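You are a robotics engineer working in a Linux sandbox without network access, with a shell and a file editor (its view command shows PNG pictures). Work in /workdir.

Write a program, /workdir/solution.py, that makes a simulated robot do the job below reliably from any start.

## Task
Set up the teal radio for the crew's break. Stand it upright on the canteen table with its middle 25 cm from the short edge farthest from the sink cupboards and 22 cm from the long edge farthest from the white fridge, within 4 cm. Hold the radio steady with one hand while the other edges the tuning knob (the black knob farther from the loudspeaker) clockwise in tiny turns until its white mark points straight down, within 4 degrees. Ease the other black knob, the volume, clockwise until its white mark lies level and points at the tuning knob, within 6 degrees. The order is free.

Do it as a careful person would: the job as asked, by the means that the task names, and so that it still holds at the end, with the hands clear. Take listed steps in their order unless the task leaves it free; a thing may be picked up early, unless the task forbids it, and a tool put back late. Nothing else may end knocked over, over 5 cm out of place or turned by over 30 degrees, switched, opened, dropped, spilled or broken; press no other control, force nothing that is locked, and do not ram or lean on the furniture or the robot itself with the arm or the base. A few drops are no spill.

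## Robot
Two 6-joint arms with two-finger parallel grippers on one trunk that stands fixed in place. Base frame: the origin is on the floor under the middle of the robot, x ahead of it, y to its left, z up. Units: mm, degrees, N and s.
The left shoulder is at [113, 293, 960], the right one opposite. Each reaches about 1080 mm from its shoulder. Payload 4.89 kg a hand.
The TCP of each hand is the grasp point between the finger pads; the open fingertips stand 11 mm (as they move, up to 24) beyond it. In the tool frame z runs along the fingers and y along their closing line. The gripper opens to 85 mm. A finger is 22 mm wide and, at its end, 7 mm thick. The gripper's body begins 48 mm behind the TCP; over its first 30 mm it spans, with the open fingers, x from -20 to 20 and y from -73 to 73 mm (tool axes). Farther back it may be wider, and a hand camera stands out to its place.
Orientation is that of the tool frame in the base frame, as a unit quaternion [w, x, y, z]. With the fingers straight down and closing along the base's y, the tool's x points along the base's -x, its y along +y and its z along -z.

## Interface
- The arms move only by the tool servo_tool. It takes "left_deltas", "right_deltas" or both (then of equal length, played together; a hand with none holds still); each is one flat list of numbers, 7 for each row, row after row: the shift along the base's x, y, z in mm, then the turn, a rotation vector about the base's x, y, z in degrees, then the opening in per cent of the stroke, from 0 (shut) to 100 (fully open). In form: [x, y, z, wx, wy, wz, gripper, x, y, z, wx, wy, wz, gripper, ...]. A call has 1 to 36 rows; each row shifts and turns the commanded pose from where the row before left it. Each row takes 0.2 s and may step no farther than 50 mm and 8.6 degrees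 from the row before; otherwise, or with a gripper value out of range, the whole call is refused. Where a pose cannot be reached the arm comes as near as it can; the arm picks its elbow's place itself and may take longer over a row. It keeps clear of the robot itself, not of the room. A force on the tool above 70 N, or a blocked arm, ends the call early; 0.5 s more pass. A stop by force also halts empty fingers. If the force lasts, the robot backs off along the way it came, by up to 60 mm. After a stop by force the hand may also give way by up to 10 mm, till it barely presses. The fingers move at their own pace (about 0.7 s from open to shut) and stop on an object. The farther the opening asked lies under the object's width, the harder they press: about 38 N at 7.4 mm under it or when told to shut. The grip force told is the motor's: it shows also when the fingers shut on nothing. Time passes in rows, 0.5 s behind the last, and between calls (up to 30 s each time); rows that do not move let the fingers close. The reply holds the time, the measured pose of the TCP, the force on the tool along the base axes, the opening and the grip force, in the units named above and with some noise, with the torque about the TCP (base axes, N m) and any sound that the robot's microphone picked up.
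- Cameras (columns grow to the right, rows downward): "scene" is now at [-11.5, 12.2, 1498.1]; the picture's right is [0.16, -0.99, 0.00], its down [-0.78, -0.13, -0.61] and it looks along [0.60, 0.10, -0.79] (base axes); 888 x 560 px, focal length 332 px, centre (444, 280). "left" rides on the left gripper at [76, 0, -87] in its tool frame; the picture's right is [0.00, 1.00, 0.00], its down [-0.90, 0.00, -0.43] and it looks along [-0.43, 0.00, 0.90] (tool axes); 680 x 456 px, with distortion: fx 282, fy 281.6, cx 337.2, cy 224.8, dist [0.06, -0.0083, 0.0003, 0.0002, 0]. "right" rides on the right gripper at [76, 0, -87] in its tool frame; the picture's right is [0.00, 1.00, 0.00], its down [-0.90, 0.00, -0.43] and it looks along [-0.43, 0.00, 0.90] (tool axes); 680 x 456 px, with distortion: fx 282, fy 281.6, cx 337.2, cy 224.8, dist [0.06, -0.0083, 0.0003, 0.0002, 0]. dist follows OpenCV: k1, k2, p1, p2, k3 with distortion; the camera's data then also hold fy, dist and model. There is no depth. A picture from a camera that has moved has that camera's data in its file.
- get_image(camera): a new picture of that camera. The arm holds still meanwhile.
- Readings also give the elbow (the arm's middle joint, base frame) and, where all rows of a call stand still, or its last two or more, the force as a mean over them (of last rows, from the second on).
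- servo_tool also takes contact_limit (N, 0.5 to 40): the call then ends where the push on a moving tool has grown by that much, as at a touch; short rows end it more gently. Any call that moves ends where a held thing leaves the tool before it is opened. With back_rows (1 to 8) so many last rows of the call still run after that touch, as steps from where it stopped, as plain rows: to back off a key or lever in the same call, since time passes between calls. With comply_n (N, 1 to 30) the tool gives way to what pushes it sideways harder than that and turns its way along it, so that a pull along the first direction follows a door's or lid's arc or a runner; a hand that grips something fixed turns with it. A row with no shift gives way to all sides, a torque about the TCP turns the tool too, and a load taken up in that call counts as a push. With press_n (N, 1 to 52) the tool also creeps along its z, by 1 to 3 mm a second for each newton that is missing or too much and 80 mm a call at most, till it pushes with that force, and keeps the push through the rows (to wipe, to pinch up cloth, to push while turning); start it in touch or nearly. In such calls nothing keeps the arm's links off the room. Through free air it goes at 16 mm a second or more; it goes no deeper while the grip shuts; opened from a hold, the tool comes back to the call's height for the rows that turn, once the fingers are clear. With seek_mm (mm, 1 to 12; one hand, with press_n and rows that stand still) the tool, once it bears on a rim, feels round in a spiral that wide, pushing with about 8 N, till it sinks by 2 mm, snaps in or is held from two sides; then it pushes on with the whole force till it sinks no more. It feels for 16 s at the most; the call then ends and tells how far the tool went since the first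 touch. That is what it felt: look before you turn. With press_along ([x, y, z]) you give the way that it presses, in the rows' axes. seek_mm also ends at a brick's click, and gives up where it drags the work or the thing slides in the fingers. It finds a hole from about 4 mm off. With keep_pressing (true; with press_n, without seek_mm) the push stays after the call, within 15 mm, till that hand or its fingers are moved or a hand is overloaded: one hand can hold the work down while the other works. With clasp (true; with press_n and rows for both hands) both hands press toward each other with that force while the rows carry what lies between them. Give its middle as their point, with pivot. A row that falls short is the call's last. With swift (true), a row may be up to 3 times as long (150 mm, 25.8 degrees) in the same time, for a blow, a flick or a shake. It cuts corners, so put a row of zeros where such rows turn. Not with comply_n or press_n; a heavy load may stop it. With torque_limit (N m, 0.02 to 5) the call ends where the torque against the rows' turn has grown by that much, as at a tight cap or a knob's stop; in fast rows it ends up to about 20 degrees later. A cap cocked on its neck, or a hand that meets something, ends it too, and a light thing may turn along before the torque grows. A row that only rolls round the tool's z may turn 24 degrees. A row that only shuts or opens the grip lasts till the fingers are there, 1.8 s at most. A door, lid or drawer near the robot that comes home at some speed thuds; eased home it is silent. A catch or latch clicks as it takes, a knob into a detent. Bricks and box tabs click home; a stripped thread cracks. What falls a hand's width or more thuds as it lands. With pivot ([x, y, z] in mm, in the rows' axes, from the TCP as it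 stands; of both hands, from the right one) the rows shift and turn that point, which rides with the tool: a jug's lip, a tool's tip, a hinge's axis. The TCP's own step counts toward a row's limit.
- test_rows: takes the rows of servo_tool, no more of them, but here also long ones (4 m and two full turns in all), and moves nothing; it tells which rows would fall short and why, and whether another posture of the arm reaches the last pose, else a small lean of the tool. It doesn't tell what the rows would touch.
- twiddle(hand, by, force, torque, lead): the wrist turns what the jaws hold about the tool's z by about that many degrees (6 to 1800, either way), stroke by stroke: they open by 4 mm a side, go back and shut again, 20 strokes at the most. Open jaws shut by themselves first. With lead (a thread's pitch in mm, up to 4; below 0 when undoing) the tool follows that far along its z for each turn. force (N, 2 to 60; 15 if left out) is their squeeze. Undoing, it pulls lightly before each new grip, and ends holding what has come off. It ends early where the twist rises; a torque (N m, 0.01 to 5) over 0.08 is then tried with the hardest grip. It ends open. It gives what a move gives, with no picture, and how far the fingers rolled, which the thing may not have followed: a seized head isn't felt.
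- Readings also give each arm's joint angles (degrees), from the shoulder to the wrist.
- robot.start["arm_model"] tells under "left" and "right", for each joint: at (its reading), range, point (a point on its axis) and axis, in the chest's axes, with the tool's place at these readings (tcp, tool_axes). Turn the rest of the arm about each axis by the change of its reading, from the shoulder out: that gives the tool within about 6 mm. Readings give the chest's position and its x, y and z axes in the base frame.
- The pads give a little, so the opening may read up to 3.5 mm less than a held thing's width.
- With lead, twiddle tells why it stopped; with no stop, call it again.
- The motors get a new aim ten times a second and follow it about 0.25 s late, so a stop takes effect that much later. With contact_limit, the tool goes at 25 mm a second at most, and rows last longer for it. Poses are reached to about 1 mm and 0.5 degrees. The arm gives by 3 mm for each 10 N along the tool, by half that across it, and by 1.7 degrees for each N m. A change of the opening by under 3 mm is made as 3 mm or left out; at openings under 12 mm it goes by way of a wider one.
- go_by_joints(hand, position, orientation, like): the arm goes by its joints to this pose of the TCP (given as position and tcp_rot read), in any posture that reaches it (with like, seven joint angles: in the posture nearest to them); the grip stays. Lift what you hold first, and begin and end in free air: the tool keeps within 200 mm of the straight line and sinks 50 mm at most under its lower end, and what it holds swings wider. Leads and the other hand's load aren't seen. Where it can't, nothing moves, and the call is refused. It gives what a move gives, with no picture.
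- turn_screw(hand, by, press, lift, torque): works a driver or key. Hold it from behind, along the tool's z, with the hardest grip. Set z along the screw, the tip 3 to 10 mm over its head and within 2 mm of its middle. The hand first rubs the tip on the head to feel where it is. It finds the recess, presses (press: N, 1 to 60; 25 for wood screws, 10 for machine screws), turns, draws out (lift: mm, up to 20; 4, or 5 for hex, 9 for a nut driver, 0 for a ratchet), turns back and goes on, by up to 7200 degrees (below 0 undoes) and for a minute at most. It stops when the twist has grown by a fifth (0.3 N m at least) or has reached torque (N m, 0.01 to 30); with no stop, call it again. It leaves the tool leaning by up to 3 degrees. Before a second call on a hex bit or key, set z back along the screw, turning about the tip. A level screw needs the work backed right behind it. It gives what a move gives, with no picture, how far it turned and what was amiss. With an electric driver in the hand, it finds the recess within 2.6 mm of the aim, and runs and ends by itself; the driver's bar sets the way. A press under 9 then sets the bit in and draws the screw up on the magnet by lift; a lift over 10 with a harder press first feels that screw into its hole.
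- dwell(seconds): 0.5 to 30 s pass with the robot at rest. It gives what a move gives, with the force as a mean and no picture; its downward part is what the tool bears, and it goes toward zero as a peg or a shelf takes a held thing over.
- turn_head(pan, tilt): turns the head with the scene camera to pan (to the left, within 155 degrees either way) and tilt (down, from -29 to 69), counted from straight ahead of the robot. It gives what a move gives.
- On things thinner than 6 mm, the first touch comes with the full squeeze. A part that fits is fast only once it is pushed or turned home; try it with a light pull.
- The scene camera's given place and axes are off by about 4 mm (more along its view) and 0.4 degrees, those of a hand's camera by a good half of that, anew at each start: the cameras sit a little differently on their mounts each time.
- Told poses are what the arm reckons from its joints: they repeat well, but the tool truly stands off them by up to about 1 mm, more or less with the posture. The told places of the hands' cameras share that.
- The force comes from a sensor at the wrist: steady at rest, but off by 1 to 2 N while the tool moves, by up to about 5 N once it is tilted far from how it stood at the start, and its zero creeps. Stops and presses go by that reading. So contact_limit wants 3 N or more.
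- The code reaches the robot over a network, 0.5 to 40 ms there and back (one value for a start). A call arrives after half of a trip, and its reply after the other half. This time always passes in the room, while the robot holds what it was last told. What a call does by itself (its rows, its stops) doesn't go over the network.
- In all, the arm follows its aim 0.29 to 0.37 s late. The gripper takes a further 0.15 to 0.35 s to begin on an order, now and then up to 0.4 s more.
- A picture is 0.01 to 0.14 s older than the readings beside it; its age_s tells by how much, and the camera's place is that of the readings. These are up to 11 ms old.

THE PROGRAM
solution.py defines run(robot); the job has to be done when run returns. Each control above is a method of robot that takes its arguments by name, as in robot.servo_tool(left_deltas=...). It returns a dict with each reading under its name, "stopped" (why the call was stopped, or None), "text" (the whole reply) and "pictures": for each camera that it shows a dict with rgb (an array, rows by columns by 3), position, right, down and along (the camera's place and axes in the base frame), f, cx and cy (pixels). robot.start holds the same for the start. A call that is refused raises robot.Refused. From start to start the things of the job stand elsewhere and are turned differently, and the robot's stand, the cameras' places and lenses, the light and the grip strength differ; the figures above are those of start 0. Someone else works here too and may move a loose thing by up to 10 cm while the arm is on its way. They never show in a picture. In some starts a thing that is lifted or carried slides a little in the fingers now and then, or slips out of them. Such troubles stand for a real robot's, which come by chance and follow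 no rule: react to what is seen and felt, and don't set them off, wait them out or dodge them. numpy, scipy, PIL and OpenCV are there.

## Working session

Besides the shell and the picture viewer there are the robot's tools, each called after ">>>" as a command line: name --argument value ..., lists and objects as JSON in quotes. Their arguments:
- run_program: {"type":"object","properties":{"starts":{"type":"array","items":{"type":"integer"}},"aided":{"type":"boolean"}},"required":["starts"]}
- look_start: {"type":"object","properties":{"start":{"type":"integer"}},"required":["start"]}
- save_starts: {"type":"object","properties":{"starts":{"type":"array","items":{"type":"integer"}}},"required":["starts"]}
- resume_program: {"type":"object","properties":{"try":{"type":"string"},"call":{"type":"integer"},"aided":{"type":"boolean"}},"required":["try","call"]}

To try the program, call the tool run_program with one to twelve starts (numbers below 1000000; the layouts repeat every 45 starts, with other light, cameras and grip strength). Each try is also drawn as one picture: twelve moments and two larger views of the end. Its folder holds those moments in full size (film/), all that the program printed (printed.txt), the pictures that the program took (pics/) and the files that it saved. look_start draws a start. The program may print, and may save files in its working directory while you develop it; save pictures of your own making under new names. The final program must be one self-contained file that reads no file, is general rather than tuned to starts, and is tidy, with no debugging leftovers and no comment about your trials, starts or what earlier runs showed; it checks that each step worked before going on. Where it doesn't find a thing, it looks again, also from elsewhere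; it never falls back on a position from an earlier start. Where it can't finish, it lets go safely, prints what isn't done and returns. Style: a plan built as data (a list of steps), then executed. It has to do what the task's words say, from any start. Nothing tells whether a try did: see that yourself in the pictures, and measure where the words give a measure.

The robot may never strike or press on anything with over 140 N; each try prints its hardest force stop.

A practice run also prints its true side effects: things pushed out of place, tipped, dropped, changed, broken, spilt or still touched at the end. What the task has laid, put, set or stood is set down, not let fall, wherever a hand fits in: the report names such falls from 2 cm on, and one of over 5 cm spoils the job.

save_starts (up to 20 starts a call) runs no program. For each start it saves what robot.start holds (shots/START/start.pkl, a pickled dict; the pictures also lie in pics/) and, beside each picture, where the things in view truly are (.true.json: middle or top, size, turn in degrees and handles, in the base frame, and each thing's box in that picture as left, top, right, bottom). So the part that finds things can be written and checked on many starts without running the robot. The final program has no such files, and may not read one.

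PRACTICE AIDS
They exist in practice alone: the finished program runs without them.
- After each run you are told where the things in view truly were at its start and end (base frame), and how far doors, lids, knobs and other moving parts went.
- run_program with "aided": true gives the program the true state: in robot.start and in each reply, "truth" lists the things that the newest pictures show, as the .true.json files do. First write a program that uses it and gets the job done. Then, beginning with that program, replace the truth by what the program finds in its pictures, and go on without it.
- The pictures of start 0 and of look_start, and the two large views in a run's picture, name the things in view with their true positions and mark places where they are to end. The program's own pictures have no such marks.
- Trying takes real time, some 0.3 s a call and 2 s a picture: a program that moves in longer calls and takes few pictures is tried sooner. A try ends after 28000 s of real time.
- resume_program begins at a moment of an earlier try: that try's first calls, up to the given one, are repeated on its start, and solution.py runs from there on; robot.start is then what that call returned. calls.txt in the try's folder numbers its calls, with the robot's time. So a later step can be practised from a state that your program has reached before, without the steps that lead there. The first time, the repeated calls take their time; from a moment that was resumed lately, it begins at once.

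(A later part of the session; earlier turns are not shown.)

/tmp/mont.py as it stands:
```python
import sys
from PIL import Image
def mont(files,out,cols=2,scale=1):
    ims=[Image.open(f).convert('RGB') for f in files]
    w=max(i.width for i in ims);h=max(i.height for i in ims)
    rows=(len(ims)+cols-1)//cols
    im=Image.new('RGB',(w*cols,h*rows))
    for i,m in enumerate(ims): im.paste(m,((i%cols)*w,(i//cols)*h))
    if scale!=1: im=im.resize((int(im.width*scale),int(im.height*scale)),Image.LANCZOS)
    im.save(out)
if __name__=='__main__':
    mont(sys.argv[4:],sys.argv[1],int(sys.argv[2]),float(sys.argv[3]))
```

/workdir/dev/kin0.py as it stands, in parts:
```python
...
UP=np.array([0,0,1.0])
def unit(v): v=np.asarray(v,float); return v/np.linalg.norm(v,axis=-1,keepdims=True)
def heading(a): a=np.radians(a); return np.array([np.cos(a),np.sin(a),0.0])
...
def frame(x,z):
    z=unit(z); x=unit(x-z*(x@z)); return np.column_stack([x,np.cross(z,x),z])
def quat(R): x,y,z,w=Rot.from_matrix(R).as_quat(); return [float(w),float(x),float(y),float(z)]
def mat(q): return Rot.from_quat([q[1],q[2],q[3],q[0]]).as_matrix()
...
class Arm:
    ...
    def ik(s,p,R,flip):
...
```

```bash
cd /workdir/dev && cat > exp1.py <<'E'
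class Bot:
    def __init__(s,robot):
        s.r=robot; s.last=dict(robot.start); s.grip={'left':100.,'right':100.}; s.n=0
    def note(s,rep,tag):
        s.last.update(rep); s.n+=1
        print(s.n,tag,'stopped',rep.get('stopped'),'pics',list(rep.get('pictures',{})))
        for h in ('left','right'):
            if h+'_position' in rep: print('   ',h,rep[h+'_position'],rep[h+'_tcp_rot'],'F',rep[h+'_wrist_force'],'T',rep[h+'_torque'],rep[h+'_grip_width'],rep[h+'_gripper_force'],rep[h+'_joint angles'])
        return rep
    def pose(s,h): return np.array(s.last[h+'_position']),mat(s.last[h+'_tcp_rot'])
    def move(s,h,p=None,R=None,grip=None,mm=30,deg=7,rv=None,**kw):
        p0,R0=s.pose(h); p=p0 if p is None else p; R=R0 if R is None else R
        if grip is not None: s.grip[h]=grip
        if rv is None: rv=np.degrees(Rot.from_matrix(R@R0.T).as_rotvec())
        d=p-p0
        n=int(max(1,np.ceil(np.linalg.norm(d)/mm),np.ceil(np.linalg.norm(rv)/deg)))
        while n>0:
            k=min(n,36); row=list(d/n)+list(rv/n)+[s.grip[h]]
            rep=s.note(s.r.servo_tool(**{h+'_deltas':[float(x) for x in row]*k},**kw),'move '+h)
            d=d*(1-k/n); rv=rv*(1-k/n); n-=k
            if rep['stopped']: break
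        return rep
    def pic(s,c,name):
        rep=s.r.get_image(camera=c); s.last.update(rep)
        pickle.dump((rep['pictures'][c],rep.get('truth'),{k:v for k,v in s.last.items() if k not in('pictures','text')}),open(name+'.pkl','wb'))
        return rep
def truth(rep,name):
    t=rep['truth']
    t=t['things'] if isinstance(t,dict) else t
    for x in t:
        if x['name']==name: return x
def run(robot):
    b=Bot(robot); print(robot.start['truth']); print([x for x in dir(robot) if not x.startswith('_')])
    L,Rr=Arm(robot.start,'left'),Arm(robot.start,'right')
    r=truth(robot.start,'radio'); h=np.array(r['handles'][0]); z0=r['foot_top_z'][0]
    goal=np.array([683,164,h[2]]); dy=-144
    best=min(((max(abs(L.ik(h,frame(heading(r['yaw']+k),-UP),1)[0][5]),abs(L.ik(goal,frame(heading(r['yaw']+k+dy),-UP),1)[0][5])),k) for k in (0,180)))
    print(best); R=frame(heading(r['yaw']+best[1]),-UP)
    rep=b.move('left',b.pose('left')[0]*[1,1,0]+[0,0,1100]); print(rep['text'])
    b.move('right',np.array([450,-400,1150.]))
    b.pic('scene','s0')
    b.move('left',h+[0,0,180],R); b.pic('left','above180')
    b.move('left',h+[0,0,70],R,grip=70); rep=b.pic('left','above70'); print(rep['text']); print(truth(rep,'radio'))
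    h=np.array(truth(rep,'radio')['handles'][0])
    b.move('left',h+[0,0,70],R)
    b.move('left',h+[0,0,0],R,mm=15); b.pic('left','at')
    b.move('left',grip=0); b.pic('left','grip')
    b.move('left',h+[0,0,20],R,mm=5); b.note(robot.dwell(seconds=1),'dwell'); rep=b.pic('scene','lifted'); print(truth(rep,'radio'))
    b.move('left',goal+[0,0,20],R,mm=10)
    b.move('left',rv=np.array([0,0,dy*1.0]),deg=5); rep=b.pic('scene','turned'); print(truth(rep,'radio'))
    b.move('left',b.pose('left')[0]-[0,0,30],mm=3,contact_limit=8); b.note(robot.dwell(seconds=1),'dwell')
    rep=b.pic('scene','down'); r=truth(rep,'radio'); print(rep['truth'])
    n=heading(r['yaw']-90); a=heading(r['yaw']); c=np.array(r['centre']); k=np.array([c[0],c[1],z0+56])+a*99+n*55
    Rk=frame(UP,-n); p=k+n*150+UP*250
    q,ok=Rr.ik(p,Rk,-1); print(q,ok,Rr.ik(k,Rk,-1))
    try:
        b.note(robot.go_by_joints(hand='right',position=[float(x) for x in p],orientation=quat(Rk),like=[float(x) for x in np.insert(q,2,0)]),'gbj')
    except robot.Refused as e:
        print('refused',e); return
    b.pic('scene','s1'); b.pic('right','k0')
    b.move('right',k+n*150+UP*10,Rk); b.pic('right','k1')
    b.move('right',k+n*60+UP*10,Rk); b.pic('right','k2')
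    b.move('right',k+n*25,Rk,grip=60); rep=b.pic('right','k3'); print(rep['truth']); b.pic('scene','s2')
E
cat kin0.py exp1.py > ../solution.py
```

```text
(no output)
```

>>> run_program --starts '[0]' --aided true

```text
start 0: the program ran to its end; ended at 40 s after 31 calls; force stops 0; side effects: radio is still touched; picture: runs/005_start0/film.png
truly, at the start (base frame, mm): radio middle [772.0, 217.0, 827.0], turned 97.0 degrees; canteen table top top [984.0, 58.0, 731.0], turned -40.0 degrees; spray bottle trigger middle [753.0, 538.0, 956.0], turned to -0.0 degrees (shut 0.0, open 20.0); spray bottle middle [788.0, 526.0, 866.0], turned -20.0 degrees; dish cloth middle [865.0, -6.0, 732.0], its own corners [[774.0, -72.0, 731.0], [775.0, -72.0, 733.0], [871.0, 102.0, 732.0], [869.0, 104.0, 731.0]], 52% lying open
truly, at the end (base frame, mm): radio middle [683.0, 165.0, 827.0], turned -47.0 degrees; canteen table top top [984.0, 58.0, 731.0], turned -40.0 degrees; radio tuning knob middle [713.0, 58.0, 787.0], turned to 140.0 degrees (shut 0.0, open 270.0); radio volume knob middle [681.0, 92.0, 787.0], turned to 40.0 degrees (shut 0.0, open 270.0); dish cloth middle [865.0, -6.0, 732.0], its own corners [[774.0, -72.0, 731.0], [775.0, -72.0, 733.0], [871.0, 102.0, 732.0], [869.0, 104.0, 731.0]], 52% lying open; teaspoon middle [946.0, -177.0, 738.0], turned 30.0 degrees; spray bottle trigger middle [753.0, 538.0, 956.0], turned to -0.0 degrees (shut 0.0, open 20.0); spray bottle middle [788.0, 526.0, 866.0], turned -20.0 degrees; bread roll middle [1084.0, 29.0, 756.0]; side plate middle [1090.0, 29.0, 741.0], turned -40.0 degrees
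truly, parts that move: spray bottle trigger turns from 0 (shut) to 20 (open) degrees: -0 at the start, -0 to -0 on the way, -0 at the end; radio tuning knob turns from 0 (shut) to 270 (open) degrees: 140 at the start, 140 to 140 on the way, 140 at the end; radio volume knob turns from 0 (shut) to 270 (open) degrees: 40 at the start, 40 to 40 on the way, 40 at the end
65.0, 915.4] [0.0, 0.398, 0.917, -0.001] F [0.4, 0.2, -8.3] T [0.01, 0.06, 0.01] 11.6 38.1 [10.8, 29.2, 0.0, 87.0, 116.2, 89.9, -36.2]
    right [665.6, 14.1, 796.6] [-0.259, 0.661, 0.256, 0.656] F [-0.3, 0.8, 5.2] T [-0.51, 0.49, -0.05] 85.2 0.1 [16.9, 47.3, 0.0, 106.1, 63.0, -64.2, 0.2]
17 move right stopped None pics []
    left [682.8, 164.8, 915.5] [0.0, 0.398, 0.917, -0.001] F [-0.3, 0.7, -8.0] T [0.02, 0.02, 0.01] 11.6 37.2 [10.8, 29.2, 0.0, 87.0, 116.2, 89.9, -36.1]
    right [692.9, 38.1, 786.8] [-0.261, 0.657, 0.26, 0.658] F [-0.2, 0.3, 5.2] T [-0.5, 0.48, -0.01] 51.2 0.1 [18.3, 51.1, 0.0, 99.2, 60.5, -65.2, 0.2]
[{'name': 'radio', 'centre': [683.0, 165.0, 827.0], 'size': [260.0, 86.0, 192.0], 'yaw': -47.0, 'tilt': 0, 'foot_top_z': [731.0, 923.0], 'handles': [[683.0, 165.0, 915.0]]}, {'name': 'canteen table top', 'top': [984.0, 58.0, 731.0], 'size': [1084.0, 634.0], 'yaw': -40.0}, {'name': 'radio tuning knob', 'centre': [713.0, 58.0, 787.0], 'handles': [[712.0, 56.0, 787.0]], 'moves': 'turns', 'axis': [0.73, 0.68, 0.0], 'pivot': [719.0, 63.0, 787.0], 'now': 140.0, 'shut_open': [0.0, 270.0]}, {'name': 'radio volume knob', 'centre': [681.0, 92.0, 787.0], 'handles': [[680.0, 91.0, 787.0]], 'moves': 'turns', 'axis': [0.73, 0.68, 0.0], 'pivot': [687.0, 97.0, 787.0], 'now': 40.0, 'shut_open': [0.0, 270.0]}, {'name': 'dish cloth', 'centre': [865.0, -6.0, 732.0], 'corners': [[958.0, 59.0, 731.0], [869.0,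 104.0, 731.0], [774.0, -72.0, 731.0], [862.0, -118.0, 732.0]], 'top_z': 737.0, 'own_corners': [[774.0, -72.0, 731.0], [775.0, -72.0, 733.0], [871.0, 102.0, 732.0], [869.0, 104.0, 731.0]], 'lies_open': 0.52}, {'name': 'teaspoon', 'centre': [946.0, -177.0, 738.0], 'size': [146.0, 30.0, 15.0], 'yaw': 30.0, 'tilt': 0, 'foot_top_z': [731.0, 746.0], 'handles': [[928.0, -187.0, 738.0]]}, {'name': 'spray bottle trigger', 'centre': [753.0, 538.0, 956.0], 'handles': [[747.0, 540.0, 951.0]], 'moves': 'turns', 'axis': [-0.34, -0.94, 0.0], 'pivot': [757.0, 537.0, 979.0], 'now': -0.0, 'shut_open': [0.0, 20.0]}, {'name': 'spray bottle', 'centre': [788.0, 526.0, 866.0], 'size': [111.0, 58.0, 270.0], 'yaw': -20.0, 'tilt': 0, 'foot_top_z': [731.0, 1001.0]}, {'name': 'bread roll', 'centre': [1084.0, 29.0, 756.0], 'corners': [[1135.0, 4.0, 759.0], [1061.0, 71.0, 755.0], [1036.0, 37.0, 750.0], [1124.0, -13.0, 759.0]], 'top_z': 780.0}, {'name': 'side plate', 'centre': [1090.0, 29.0, 741.0], 'size': [202.0, 199.0, 20.0], 'yaw': -40.0, 'tilt': 0, 'foot_top_z': [731.0, 751.0]}]
```

```bash
cd /workdir/runs/005_start0; ls . pics film; cut -c1-220 printed.txt | grep -v "^    right" | head -90; cat calls.txt | cut -c1-150
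```

```text
.:
above180.pkl
above70.pkl
at.pkl
calls.txt
down.pkl
film
film.png
grip.pkl
k0.pkl
k1.pkl
k2.pkl
k3.pkl
lifted.pkl
pics
printed.txt
s0.pkl
s1.pkl
s2.pkl
solution.py
turned.pkl

film:
00_0s.png
01_5s.png
02_10s.png
03_16s.png
04_17s.png
05_27s.png
06_27s.png
07_27s.png
08_31s.png
09_35s.png
10_40s.png
11_40s.png

pics:
000_left.json
000_left.png
000_right.json
000_right.png
000_scene.json
000_scene.png
003_scene.json
003_scene.png
005_left.json
005_left.png
008_left.json
008_left.png
011_left.json
011_left.png
013_left.json
013_left.png
017_scene.json
017_scene.png
021_scene.json
021_scene.png
024_scene.json
024_scene.png
026_scene.json
026_scene.png
027_right.json
027_right.png
029_right.json
029_right.png
031_right.json
031_right.png
033_right.json
033_right.png
034_scene.json
034_scene.png
[{'name': 'radio', 'centre': [772.0, 217.0, 827.0], 'size': [260.0, 86.0, 192.0], 'yaw': 97.0, 'tilt': 0, 'foot_top_z': [731.0, 923.0], 'handles': [[772.0, 217.0, 915.0]]}, {'name': 'canteen table top', 'top': [984.0, 58
['Refused', 'start']
(np.float64(102.4929310560729), 180)
1 move left stopped None pics []
    left [583.8, 492.4, 1099.7] [0.0, 0.0, 1.0, 0.0] F [0.1, -0.2, 1.2] T [0.03, 0.0, -0.01] 85.2 0.0 [-22.6, 3.0, 0.0, 93.3, 96.2, 90.0, -22.6]
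clock: 1.5
left_position: [583.8, 492.4, 1099.7]
left_tcp_rot: [0.0, 0.0, 1.0, 0.0]
left_wrist_force: [0.1, -0.2, 1.2]
left_torque: [0.03, 0.0, -0.01]
left_grip_width: 85.2
left_gripper_force: 0.0
left_joint angles: [-22.6, 3.0, 0.0, 93.3, 96.2, 90.0, -22.6]
left_elbow: [83.1, 422.0, 1384.0]
right_position: [556.3, -67.2, 1012.3]
right_tcp_rot: [0.0, 0.0, 1.0, 0.0]
right_wrist_force: [0.2, 0.0, 0.0]
right_torque: [0.0, 0.03, 0.0]
right_grip_width: 85.2
right_gripper_force: 0.0
right_joint angles: [22.7, 16.3, 0.0, 90.6, 106.8, 90.0, 22.7]
right_elbow: [167.0, -368.0, 1368.2]
left joints allow a turn about the tool's z of: [150.0, -190.0]
chest position: [-0.1, 0.1, 960.0]
chest axes: [[1.0, 0.0, 0.0], [0.0, 1.0, 0.0], [0.0, 0.0, 1.0]]
head pan, tilt: [9.3, 52.4]
2 move right stopped None pics []
    left [583.9, 492.6, 1100.0] [0.0, 0.0, 1.0, -0.001] F [-0.5, 0.0, 0.3] T [-0.01, -0.08, 0.01] 85.2 0.0 [-22.6, 3.0, 0.0, 93.2, 96.2, 90.0, -22.6]
3 move left stopped None pics []
    left [771.0, 216.4, 1094.2] [0.001, 0.749, -0.663, -0.002] F [-0.1, 0.7, 0.0] T [-0.11, -0.02, 0.01] 85.2 0.1 [5.5, 33.9, 0.0, 52.6, 86.2, 90.0, 102.6]
4 move left stopped None pics []
    left [772.5, 217.7, 985.6] [-0.001, 0.749, -0.663, 0.0] F [1.0, -0.2, 0.8] T [0.02, 0.12, 0.01] 59.2 0.0 [5.5, 35.1, 0.0, 66.6, 101.8, 90.1, 102.5]
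taken
{'name': 'radio', 'centre': [772.0, 217.0, 827.0], 'size': [260.0, 86.0, 192.0], 'yaw': 97.0, 'tilt': 0, 'foot_top_z': [731.0, 923.0], 'handles': [[772.0, 217.0, 915.0]]}
5 move left stopped None pics []
    left [771.9, 216.5, 984.5] [0.001, 0.749, -0.663, 0.002] F [0.9, 0.1, 1.0] T [-0.02, 0.11, 0.01] 59.2 0.1 [5.4, 35.0, 0.0, 67.0, 102.2, 89.8, 102.5]
6 move left stopped None pics []
    left [772.0, 216.6, 915.2] [-0.001, 0.749, -0.663, -0.001] F [-0.1, -0.9, 1.0] T [0.12, -0.03, 0.02] 59.2 0.0 [5.6, 38.0, 0.0, 72.6, 110.5, 90.1, 102.6]
7 move left stopped None pics []
    left [772.0, 216.6, 915.3] [-0.001, 0.749, -0.663, -0.001] F [0.0, -0.8, 0.8] T [0.21, -0.23, 0.0] 11.6 38.1 [5.6, 37.9, 0.0, 72.6, 110.6, 90.1, 102.6]
8 move left stopped None pics []
    left [772.1, 216.8, 934.4] [0.0, 0.749, -0.663, 0.0] F [0.4, 0.1, -10.9] T [-0.06, 0.06, -0.01] 11.6 37.8 [5.5, 37.0, 0.0, 71.1, 108.1, 90.0, 102.5]
9 dwell stopped None pics []
    left [772.1, 216.8, 934.3] [0.0, 0.749, -0.663, 0.0] F [0.3, 0.1, -11.2] T [-0.07, 0.05, -0.01] 11.6 38.1 [5.5, 37.1, 0.0, 71.2, 108.1, 90.0, 102.5]
{'name': 'radio', 'centre': [772.0, 218.0, 846.0], 'size': [260.0, 86.0, 192.0], 'yaw': 97.0, 'tilt': 0, 'foot_top_z': [750.0, 942.0], 'handles': [[772.0, 218.0, 934.0]]}
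10 move left stopped None pics []
    left [682.9, 164.3, 935.6] [0.0, 0.749, -0.663, 0.0] F [0.2, 0.2, -10.6] T [-0.08, 0.06, -0.01] 11.6 37.5 [10.9, 28.2, 0.0, 85.4, 113.5, 90.0, 107.9]
11 move left stopped None pics []
    left [683.0, 164.8, 935.4] [-0.002, 0.398, 0.917, 0.001] F [0.0, 0.0, -9.5] T [0.05, 0.02, 0.01] 11.6 37.5 [10.8, 28.2, 0.0, 85.3, 113.4, 90.1, -36.0]
{'name': 'radio', 'centre': [683.0, 165.0, 847.0], 'size': [260.0, 86.0, 192.0], 'yaw': -47.0, 'tilt': 0, 'foot_top_z': [750.0, 943.0], 'handles': [[684.0, 165.0, 935.0]]}
12 move left stopped stopped in row 10 (left hand): the force on the tool changed by as much as was asked; the commanded pose now lies on the row's line, as far along as the tool got pics []
    left [683.2, 165.8, 915.3] [0.0, 0.398, 0.917, -0.001] F [-0.2, 0.6, -7.4] T [0.01, -0.03, 0.02] 11.6 37.8 [10.7, 29.3, 0.0, 87.0, 116.3, 89.9, -36.2]
13 dwell stopped None pics []
    left [682.7, 164.8, 915.5] [0.0, 0.397, 0.918, 0.001] F [0.3, 1.0, -7.9] T [0.12, -0.01, 0.06] 11.6 37.6 [10.8, 29.2, 0.0, 87.1, 116.4, 90.1, -36.0]
[{'name': 'radio', 'centre': [683.0, 165.0, 827.0], 'size': [260.0, 86.0, 192.0], 'yaw': -47.0, 'tilt': 0, 'foot_top_z': [731.0, 923.0], 'handles': [[683.0, 165.0, 915.0]]}, {'name': 'canteen table top', 'top': [984.0, 5
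[ 1.10604180e+01  1.17016418e+01  1.15907425e+02  3.76090673e+01
 -5.80604180e+01 -3.71201259e-15] True (array([ 1.95141486e+01,  5.27693941e+01,  9.46159943e+01,  5.73853884e+01,
       -6.65141486e+01, -2.79631722e-15]), np.True_)
14 gbj stopped None pics []
    left [682.8, 164.9, 915.4] [0.001, 0.398, 0.917, -0.001] F [0.2, 0.9, -7.9] T [0.0, 0.03, 0.02] 11.6 37.4 [10.8, 29.2, 0.0, 87.0, 116.3, 89.9, -36.1]
15 move right stopped None pics []
    left [682.9, 164.9, 915.4] [0.0, 0.398, 0.917, -0.001] F [-0.2, 0.7, -7.8] T [0.0, 0.03, -0.01] 11.6 38.5 [10.8, 29.2, 0.0, 87.0, 116.2, 89.9, -36.2]
16 move right stopped None pics []
    left [682.9, 165.0, 915.4] [0.0, 0.398, 0.917, -0.001] F [0.4, 0.2, -8.3] T [0.01, 0.06, 0.01] 11.6 38.1 [10.8, 29.2, 0.0, 87.0, 116.2, 89.9, -36.2]
17 move right stopped None pics []
    left [682.8, 164.8, 915.5] [0.0, 0.398, 0.917, -0.001] F [-0.3, 0.7, -8.0] T [0.02, 0.02, 0.01] 11.6 37.2 [10.8, 29.2, 0.0, 87.0, 116.2, 89.9, -36.1]
[{'name': 'radio', 'centre': [683.0, 165.0, 827.0], 'size': [260.0, 86.0, 192.0], 'yaw': -47.0, 'tilt': 0, 'foot_top_z': [731.0, 923.0], 'handles': [[683.0, 165.0, 915.0]]}, {'name': 'canteen table top', 'top': [984.0, 5
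1 1.5 s servo_tool
2 4.8 s servo_tool
3 4.8 s get_image
4 8.3 s servo_tool
5 8.3 s get_image
6 9.8 s servo_tool
7 9.8 s get_image
8 10.7 s servo_tool
9 12.4 s servo_tool
10 12.4 s get_image
11 14.3 s servo_tool
12 14.3 s get_image
13 15.8 s servo_tool
14 17.3 s dwell
15 17.3 s get_image
16 20.2 s servo_tool
17 26.9 s servo_tool
18 26.9 s get_image
19 29.4 s servo_tool
20 30.9 s dwell
21 30.9 s get_image
22 34.7 s go_by_joints
23 34.7 s get_image
24 34.7 s get_image
25 37.2 s servo_tool
26 37.2 s get_image
27 38.5 s servo_tool
28 38.5 s get_image
29 39.6 s servo_tool
30 39.6 s get_image
31 39.7 s get_image
```

View /workdir/runs/005_start0/film.png

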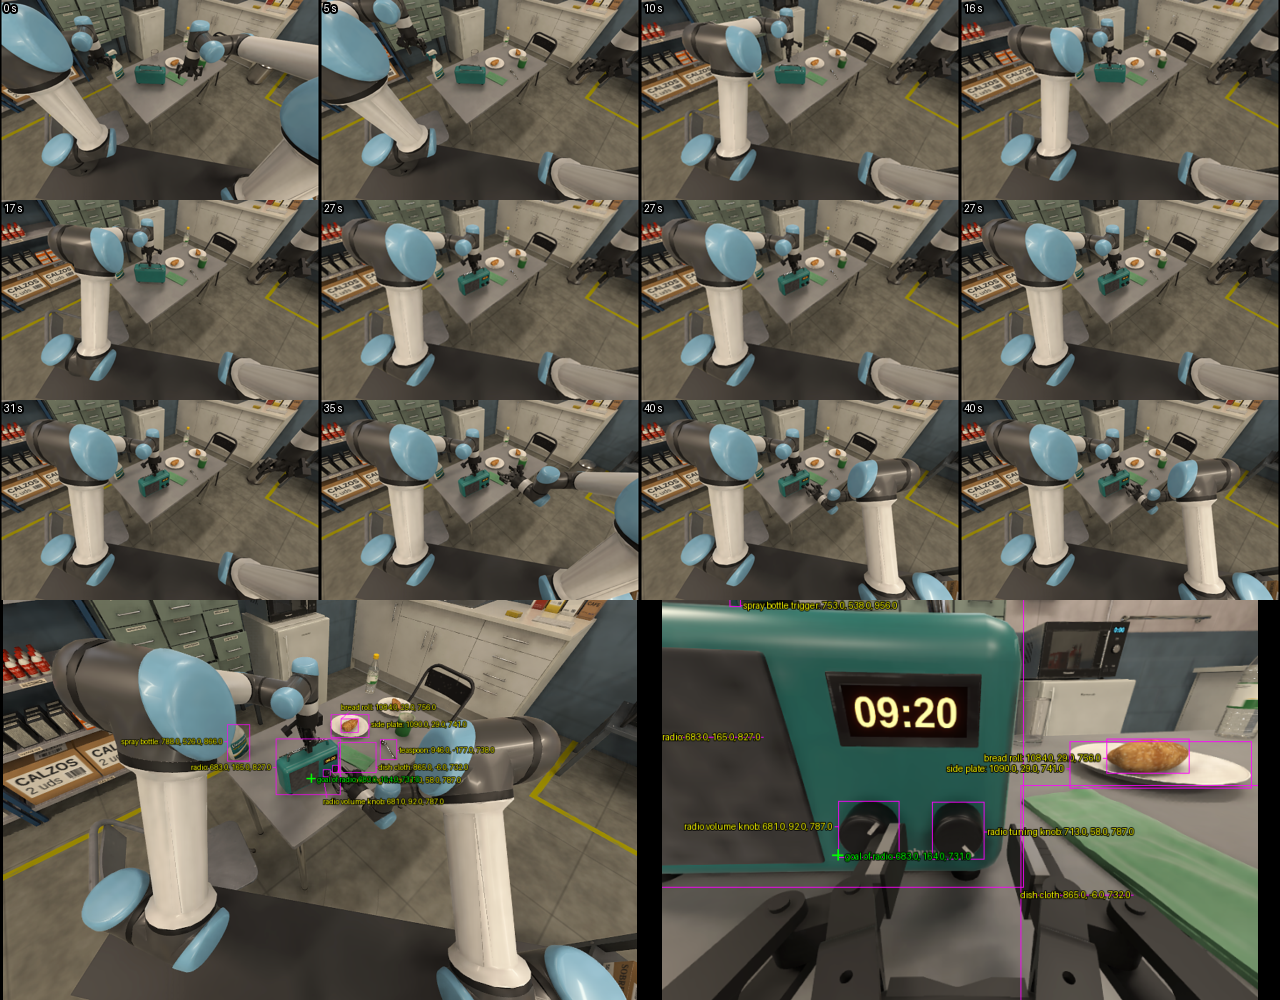

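```bash
cd /workdir/runs/005_start0/pics; python3 /tmp/mont.py /tmp/a.png 3 0.85 005_left.png 008_left.png 011_left.png 013_left.png 027_right.png 029_right.png; python3 -c "
from PIL import Image
a=Image.open('033_right.png').crop((170,190,430,340)).resize((1040,600),Image.BICUBIC); a.save('/tmp/b.png')"
```

```text
(no output)
```

View /tmp/a.png

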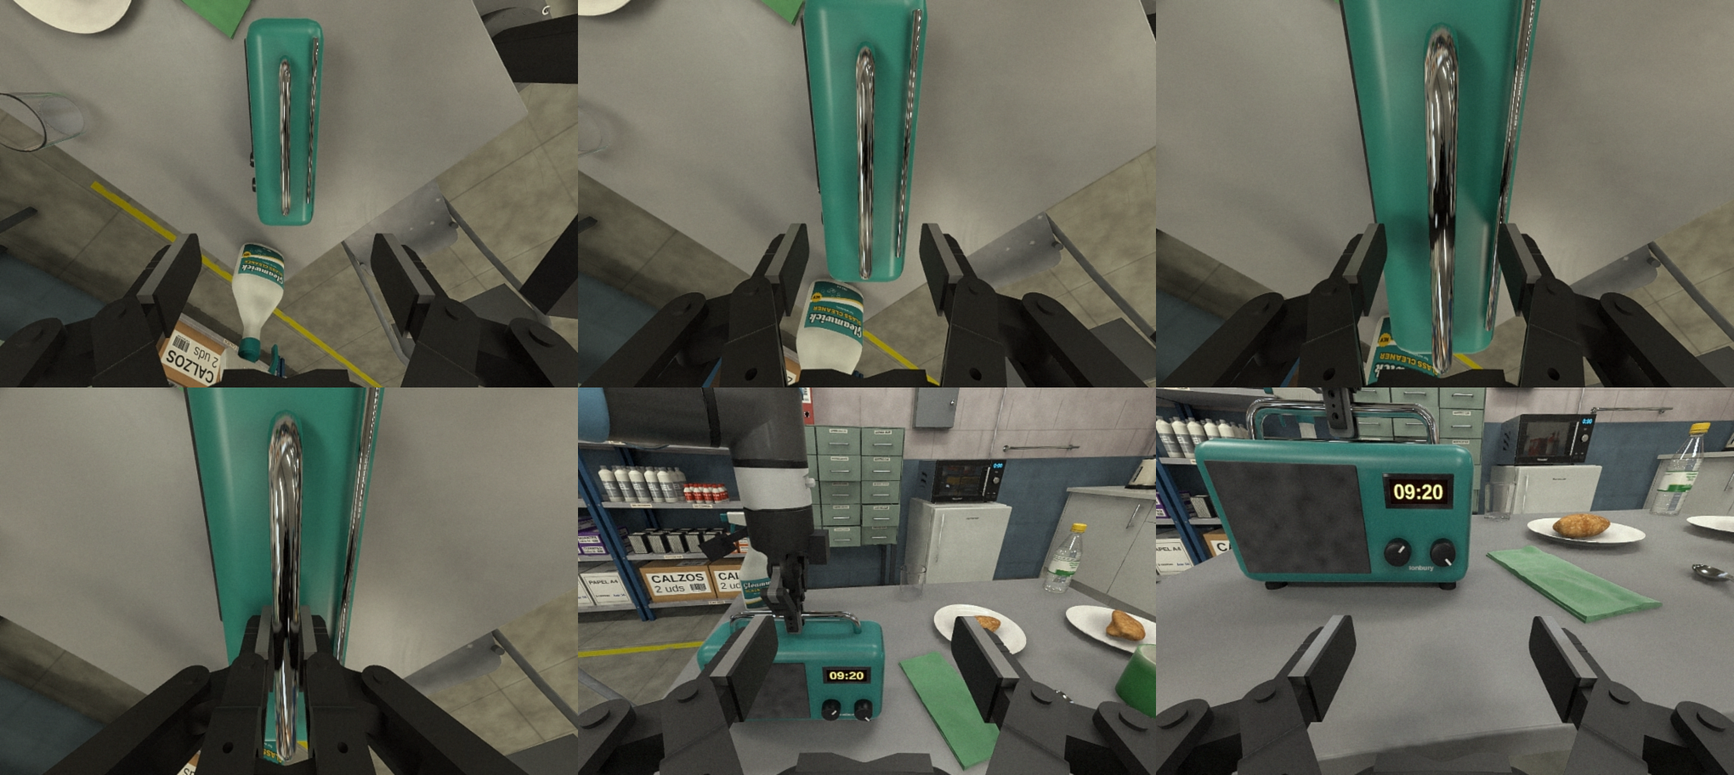

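View /tmp/b.png

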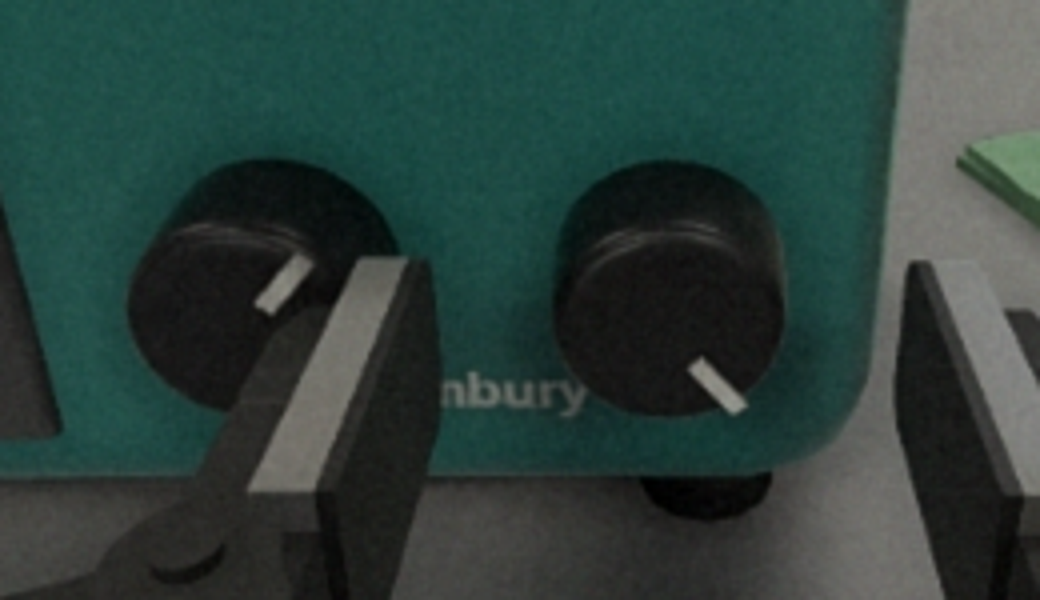

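```bash
cd /workdir/dev && python3 - <<'E'
s=open('exp1.py').read()
open('expbase.py','w').write(s[:s.index('def run(robot)')].replace("for h in ('left','right'):\n            if h+'_position' in rep: print","for h in getattr(s,'show',('left','right')):\n            if h+'_position' in rep: print"))
E
cat > exp2.py <<'E'
def run(robot):
    b=Bot(robot); b.grip={'left':0,'right':60}; b.show=('right',)
    rep=b.pic('right','a'); 
    for name,steps in (('radio tuning knob',(5,5,5,3,2,1,10)),('radio volume knob',(25,))):
        k=truth(rep,name); ax=unit(k['axis']); piv=np.array(k['pivot']); R=frame(UP,ax)
        b.move('right',piv-ax*60,R,grip=45); b.pic('right',name[6:9]+'_60')
        b.move('right',piv-ax*28,R,mm=5,contact_limit=5); b.pic('right',name[6:9]+'_in')
        b.note(robot.dwell(seconds=0.5),'dwell')
        for i,st in enumerate(steps):
            b.move('right',grip=29); rep=b.pic('right',name[6:9]+f'_g{i}'); print('gripped',truth(rep,name)['now'],truth(rep,'radio')['centre'],b.last['left_wrist_force'])
            b.move('right',rv=ax*st,deg=1.5); rep=b.pic('right',name[6:9]+f'_t{i}'); print('turned',st,truth(rep,name)['now'])
            b.move('right',grip=42)
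            b.move('right',piv-ax*28,R); rep=b.pic('right',name[6:9]+f'_o{i}'); print('opened',truth(rep,name)['now'])
        b.move('right',piv-ax*60,R); rep=b.pic('right',name[6:9]+'_out')
    b.move('right',piv-ax*60+np.cross(UP,ax)*-23,R,grip=0); b.pic('right','shut')
    b.move('right',piv-ax*60+np.cross(UP,ax)*-23,R,grip=100); b.pic('right','open')
    b.move('right',grip=0)
    b.move('right',piv-ax*20+np.cross(UP,ax)*-23+UP*22,R,mm=3,contact_limit=4); print((b.pose('right')[0]-piv)@ax)
E
cat kin0.py expbase.py exp2.py > ../solution.py
```

```text
(no output)
```

>>> resume_program --try "runs/005_start0" --call 29 --aided true

```text
start 0: the program ran to its end; ended at 106 s after 77 calls; force stops 0; side effects: radio is still touched; picture: runs/006_start0/film.png
truly, at the start (base frame, mm): radio middle [772.0, 217.0, 827.0], turned 97.0 degrees; canteen table top top [984.0, 58.0, 731.0], turned -40.0 degrees; spray bottle trigger middle [753.0, 538.0, 956.0], turned to -0.0 degrees (shut 0.0, open 20.0); spray bottle middle [788.0, 526.0, 866.0], turned -20.0 degrees; dish cloth middle [865.0, -6.0, 732.0], its own corners [[774.0, -72.0, 731.0], [775.0, -72.0, 733.0], [871.0, 102.0, 732.0], [869.0, 104.0, 731.0]], 52% lying open
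truly, at the end (base frame, mm): radio middle [685.0, 167.0, 827.0], turned -46.0 degrees; canteen table top top [984.0, 58.0, 731.0], turned -40.0 degrees; radio tuning knob middle [717.0, 61.0, 786.0], turned to 180.1 degrees (shut 0.0, open 270.0); radio volume knob middle [685.0, 94.0, 786.0], turned to 65.0 degrees (shut 0.0, open 270.0); dish cloth middle [865.0, -6.0, 732.0], its own corners [[774.0, -72.0, 731.0], [775.0, -72.0, 733.0], [871.0, 102.0, 732.0], [869.0, 104.0, 731.0]], 52% lying open; teaspoon middle [946.0, -177.0, 738.0], turned 30.0 degrees; spray bottle trigger middle [753.0, 538.0, 956.0], turned to -0.0 degrees (shut 0.0, open 20.0); spray bottle middle [788.0, 526.0, 866.0], turned -20.0 degrees; bread roll middle [1084.0, 29.0, 756.0]; side plate middle [1090.0, 29.0, 741.0], turned -40.0 degrees
truly, parts that move: spray bottle trigger turns from 0 (shut) to 20 (open) degrees: -0 at the start, -0 to -0 on the way, -0 at the end; radio tuning knob turns from 0 (shut) to 270 (open) degrees: 140 at the start, 140 to 180.4 on the way, 180.1 at the end; radio volume knob turns from 0 (shut) to 270 (open) degrees: 40 at the start, 39.9 to 65 on the way, 65 at the end
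 right stopped None pics []
    right [644.3, 57.4, 786.8] [-0.258, 0.657, 0.259, 0.659] F [0.3, 0.3, 5.4] T [-0.51, 0.51, 0.06] 38.8 0.0 [22.4, 49.1, 0.0, 104.6, 63.9, -69.5, -0.1]
34 move right stopped None pics []
    right [667.5, 79.4, 787.0] [-0.258, 0.66, 0.259, 0.656] F [0.2, 0.5, 5.3] T [-0.51, 0.5, 0.02] 38.4 0.2 [23.7, 51.1, 0.0, 98.6, 59.4, -70.8, 0.0]
35 dwell stopped None pics []
    right [667.7, 79.3, 787.1] [-0.258, 0.66, 0.259, 0.656] F [0.0, 0.7, 5.5] T [-0.53, 0.52, -0.03] 38.4 0.0 [23.7, 51.1, 0.0, 98.6, 59.4, -70.8, 0.0]
36 move right stopped None pics []
    right [667.0, 78.7, 786.8] [-0.257, 0.66, 0.257, 0.657] F [-0.3, 0.3, 6.4] T [-0.52, 0.53, -0.05] 27.2 19.0 [23.7, 51.1, 0.0, 98.7, 59.5, -71.0, 0.0]
gripped 39.9 [683.0, 165.0, 827.0] [-0.5, 0.9, -8.4]
37 move right stopped None pics []
    right [666.9, 78.9, 786.9] [-0.395, 0.7, 0.109, 0.585] F [0.3, -0.5, 4.8] T [-0.44, 0.42, 0.07] 27.2 18.6 [23.7, 51.1, 0.0, 98.7, 59.7, -70.8, 25.2]
turned 25 64.9
38 move right stopped None pics []
    right [667.1, 78.9, 786.6] [-0.395, 0.7, 0.109, 0.585] F [0.3, 0.4, 4.7] T [-0.45, 0.44, 0.04] 35.6 0.1 [23.6, 51.2, 0.0, 98.7, 59.7, -70.8, 25.2]
39 move right stopped None pics []
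    right [667.5, 79.1, 788.0] [-0.26, 0.658, 0.257, 0.658] F [0.2, 0.2, 5.0] T [-0.47, 0.47, 0.04] 35.6 0.3 [23.7, 51.1, 0.0, 98.7, 60.0, -70.8, 0.4]
opened 65.0
40 move right stopped None pics []
    right [644.1, 56.9, 786.8] [-0.258, 0.659, 0.259, 0.657] F [1.0, 0.7, 5.6] T [-0.53, 0.53, 0.08] 35.6 0.1 [22.4, 49.0, 0.0, 104.6, 63.4, -69.5, -0.1]
41 move right stopped None pics []
    right [659.4, 40.3, 786.8] [-0.259, 0.655, 0.262, 0.66] F [-0.7, 0.6, 4.9] T [-0.47, 0.46, -0.08] 0.0 30.6 [19.8, 49.4, 0.0, 104.2, 63.8, -66.7, -0.2]
42 move right stopped None pics []
    right [660.6, 40.6, 787.1] [-0.261, 0.659, 0.259, 0.656] F [-0.1, 0.9, 5.9] T [-0.57, 0.57, -0.04] 84.8 0.0 [19.8, 49.2, 0.0, 103.9, 62.9, -66.6, 0.2]
43 move right stopped None pics []
    right [660.5, 40.8, 786.7] [-0.26, 0.66, 0.257, 0.656] F [0.0, 0.8, 5.4] T [-0.52, 0.51, -0.02] 0.0 30.8 [20.0, 49.2, 0.0, 103.9, 62.9, -67.1, 0.2]
44 move right stopped stopped in row 16 (right hand): the force on the tool changed by as much as was asked; the commanded pose now lies on the row's line, as far along as the tool got pics []
    right [686.9, 65.9, 808.2] [-0.258, 0.658, 0.258, 0.659] F [0.0, 0.8, 5.0] T [-0.48, 0.47, -0.03] 0.0 30.4 [21.5, 49.4, 0.0, 97.7, 57.3, -68.7, 0.1]
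-22.684371056834443
```

```bash
cd /workdir/runs/006_start0; python3 - <<'E'
import re
L=open('printed.txt').read().splitlines()
for l in L:
    if l.startswith('    right'):
        m=re.match(r'\s+right (\[.*?\]) (\[.*?\]) F (\[.*?\]) T (\[.*?\]) (\S+) (\S+) \[(.*)\]',l); print('     ',m[1],m[3],m[4],m[5],m[6],m[7].split(',')[-1])
    elif l.startswith(('gripped','turned','opened')): print(l)
E
```

```text
      [674.7, 22.5, 787.4] [1.1, 1.0, 5.5] [-0.52, 0.51, 0.06] 38.4 0.0  -0.4
      [698.7, 43.6, 786.4] [-0.3, 0.7, 5.6] [-0.55, 0.52, -0.03] 38.0 0.0  0.2
      [698.6, 43.6, 786.4] [-0.1, 0.7, 5.6] [-0.56, 0.53, -0.02] 38.0 0.0  0.2
      [698.8, 43.6, 786.3] [-0.7, 0.6, 6.3] [-0.53, 0.52, -0.05] 27.2 18.5  0.2
gripped 140.0 [683.0, 165.0, 827.0] [-0.1, 0.0, -8.5]
      [698.8, 43.6, 786.2] [-0.1, 0.4, 6.1] [-0.54, 0.51, 0.09] 27.2 18.5  5.2
turned 5 144.8
      [698.9, 43.6, 786.2] [0.8, 0.2, 5.2] [-0.5, 0.48, 0.12] 35.6 0.0  5.3
      [698.0, 44.0, 787.4] [0.6, 0.7, 5.5] [-0.52, 0.51, 0.03] 35.6 0.0  0.2
opened 145.0
      [698.3, 44.0, 787.3] [0.3, -1.7, 6.0] [-0.51, 0.52, 0.01] 26.8 18.6  0.2
gripped 145.1 [683.0, 165.0, 827.0] [-0.4, 1.3, -8.3]
      [698.3, 44.0, 787.3] [0.4, 0.5, 5.5] [-0.47, 0.43, 0.01] 26.8 18.5  5.0
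turned 5 149.9
      [698.5, 44.0, 787.1] [0.7, 0.8, 4.4] [-0.41, 0.4, 0.05] 36.4 0.0  5.1
      [697.9, 44.0, 787.0] [-0.4, 0.6, 5.0] [-0.48, 0.48, -0.05] 36.4 0.1  -0.2
opened 149.9
      [698.4, 43.9, 786.9] [-0.6, 0.7, 5.6] [-0.48, 0.46, -0.06] 26.8 18.9  -0.2
gripped 149.9 [683.0, 165.0, 827.0] [-0.1, 0.3, -8.1]
      [698.3, 43.9, 786.9] [-0.3, 0.8, 6.1] [-0.5, 0.46, -0.03] 26.8 18.8  4.7
turned 5 154.9
      [698.2, 44.0, 786.9] [0.2, 0.7, 5.9] [-0.56, 0.56, 0.0] 35.6 0.0  4.7
      [698.6, 44.0, 787.0] [0.1, -0.5, 5.0] [-0.48, 0.46, 0.11] 35.6 0.1  0.1
opened 154.9
      [698.0, 43.5, 787.3] [-0.6, 0.3, 5.2] [-0.52, 0.49, -0.07] 27.2 18.8  0.0
gripped 155.0 [683.0, 165.0, 827.0] [0.1, 0.9, -7.6]
      [698.0, 43.8, 787.2] [0.0, -0.5, 5.1] [-0.52, 0.49, -0.04] 27.2 17.7  2.7
turned 3 157.7
      [698.3, 44.0, 787.0] [-0.3, 1.2, 5.1] [-0.49, 0.47, -0.1] 35.6 0.0  3.1
      [698.4, 44.1, 787.1] [0.7, 0.3, 4.6] [-0.44, 0.42, 0.09] 35.6 0.2  0.1
opened 158.1
      [698.5, 44.2, 786.9] [0.0, 0.4, 5.7] [-0.53, 0.51, 0.05] 27.2 17.9  0.1
gripped 158.0 [684.0, 165.0, 827.0] [0.1, 0.6, -9.1]
      [698.5, 44.2, 787.0] [-0.1, 0.7, 6.2] [-0.52, 0.5, -0.03] 27.2 18.9  2.0
turned 2 159.9
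      [698.7, 44.2, 786.8] [0.5, 0.7, 5.3] [-0.51, 0.5, 0.02] 35.6 0.2  2.0
      [698.2, 44.2, 787.6] [0.9, 0.2, 5.0] [-0.48, 0.46, 0.11] 35.6 0.0  0.1
opened 159.9
      [698.5, 44.0, 787.4] [-0.2, 0.2, 5.8] [-0.44, 0.44, 0.07] 27.2 18.5  0.0
gripped 159.9 [683.0, 165.0, 827.0] [0.1, 0.8, -8.8]
      [698.5, 44.0, 787.4] [0.2, 0.9, 5.7] [-0.45, 0.4, 0.06] 27.2 18.2  1.1
turned 1 160.9
      [698.7, 44.0, 787.2] [0.9, 0.4, 5.0] [-0.48, 0.46, 0.09] 35.6 0.1  1.1
      [697.8, 43.9, 787.2] [0.9, 1.5, 5.2] [-0.5, 0.49, -0.02] 35.6 0.1  -0.2
opened 161.0
      [698.1, 43.8, 787.1] [0.6, 1.4, 5.7] [-0.53, 0.51, -0.02] 26.8 18.6  -0.2
gripped 161.0 [683.0, 165.0, 827.0] [-0.4, 1.2, -8.9]
      [698.1, 43.7, 787.0] [-0.4, 1.0, 5.9] [-0.54, 0.53, -0.12] 26.8 18.2  10.1
turned 10 171.2
      [698.3, 43.7, 786.8] [0.0, 1.2, 5.4] [-0.52, 0.51, -0.08] 35.6 0.0  10.1
      [698.8, 43.6, 787.8] [0.5, 1.0, 5.6] [-0.54, 0.52, 0.0] 35.6 0.0  -0.1
opened 171.3
      [674.7, 22.1, 786.4] [0.2, 1.1, 4.7] [-0.44, 0.43, -0.04] 35.6 0.0  -0.1
      [644.3, 57.4, 786.8] [0.3, 0.3, 5.4] [-0.51, 0.51, 0.06] 38.8 0.0  -0.1
      [667.5, 79.4, 787.0] [0.2, 0.5, 5.3] [-0.51, 0.5, 0.02] 38.4 0.2  0.0
      [667.7, 79.3, 787.1] [0.0, 0.7, 5.5] [-0.53, 0.52, -0.03] 38.4 0.0  0.0
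      [667.0, 78.7, 786.8] [-0.3, 0.3, 6.4] [-0.52, 0.53, -0.05] 27.2 19.0  0.0
gripped 39.9 [683.0, 165.0, 827.0] [-0.5, 0.9, -8.4]
      [666.9, 78.9, 786.9] [0.3, -0.5, 4.8] [-0.44, 0.42, 0.07] 27.2 18.6  25.2
turned 25 64.9
      [667.1, 78.9, 786.6] [0.3, 0.4, 4.7] [-0.45, 0.44, 0.04] 35.6 0.1  25.2
      [667.5, 79.1, 788.0] [0.2, 0.2, 5.0] [-0.47, 0.47, 0.04] 35.6 0.3  0.4
opened 65.0
      [644.1, 56.9, 786.8] [1.0, 0.7, 5.6] [-0.53, 0.53, 0.08] 35.6 0.1  -0.1
      [659.4, 40.3, 786.8] [-0.7, 0.6, 4.9] [-0.47, 0.46, -0.08] 0.0 30.6  -0.2
      [660.6, 40.6, 787.1] [-0.1, 0.9, 5.9] [-0.57, 0.57, -0.04] 84.8 0.0  0.2
      [660.5, 40.8, 786.7] [0.0, 0.8, 5.4] [-0.52, 0.51, -0.02] 0.0 30.8  0.2
      [686.9, 65.9, 808.2] [0.0, 0.8, 5.0] [-0.48, 0.47, -0.03] 0.0 30.4  0.1
```

```bash
cd /workdir/dev && cat > exp3.py <<'E'
def run(robot):
    b=Bot(robot); b.show=()
    for i,pan in enumerate((-150,-90,-30,30,90,150)):
        b.note(robot.turn_head(pan=pan,tilt=30),'head'); b.pic('scene',f'pan{i}')
E
cat kin0.py expbase.py exp3.py > ../solution.py
```

```text
(no output)
```

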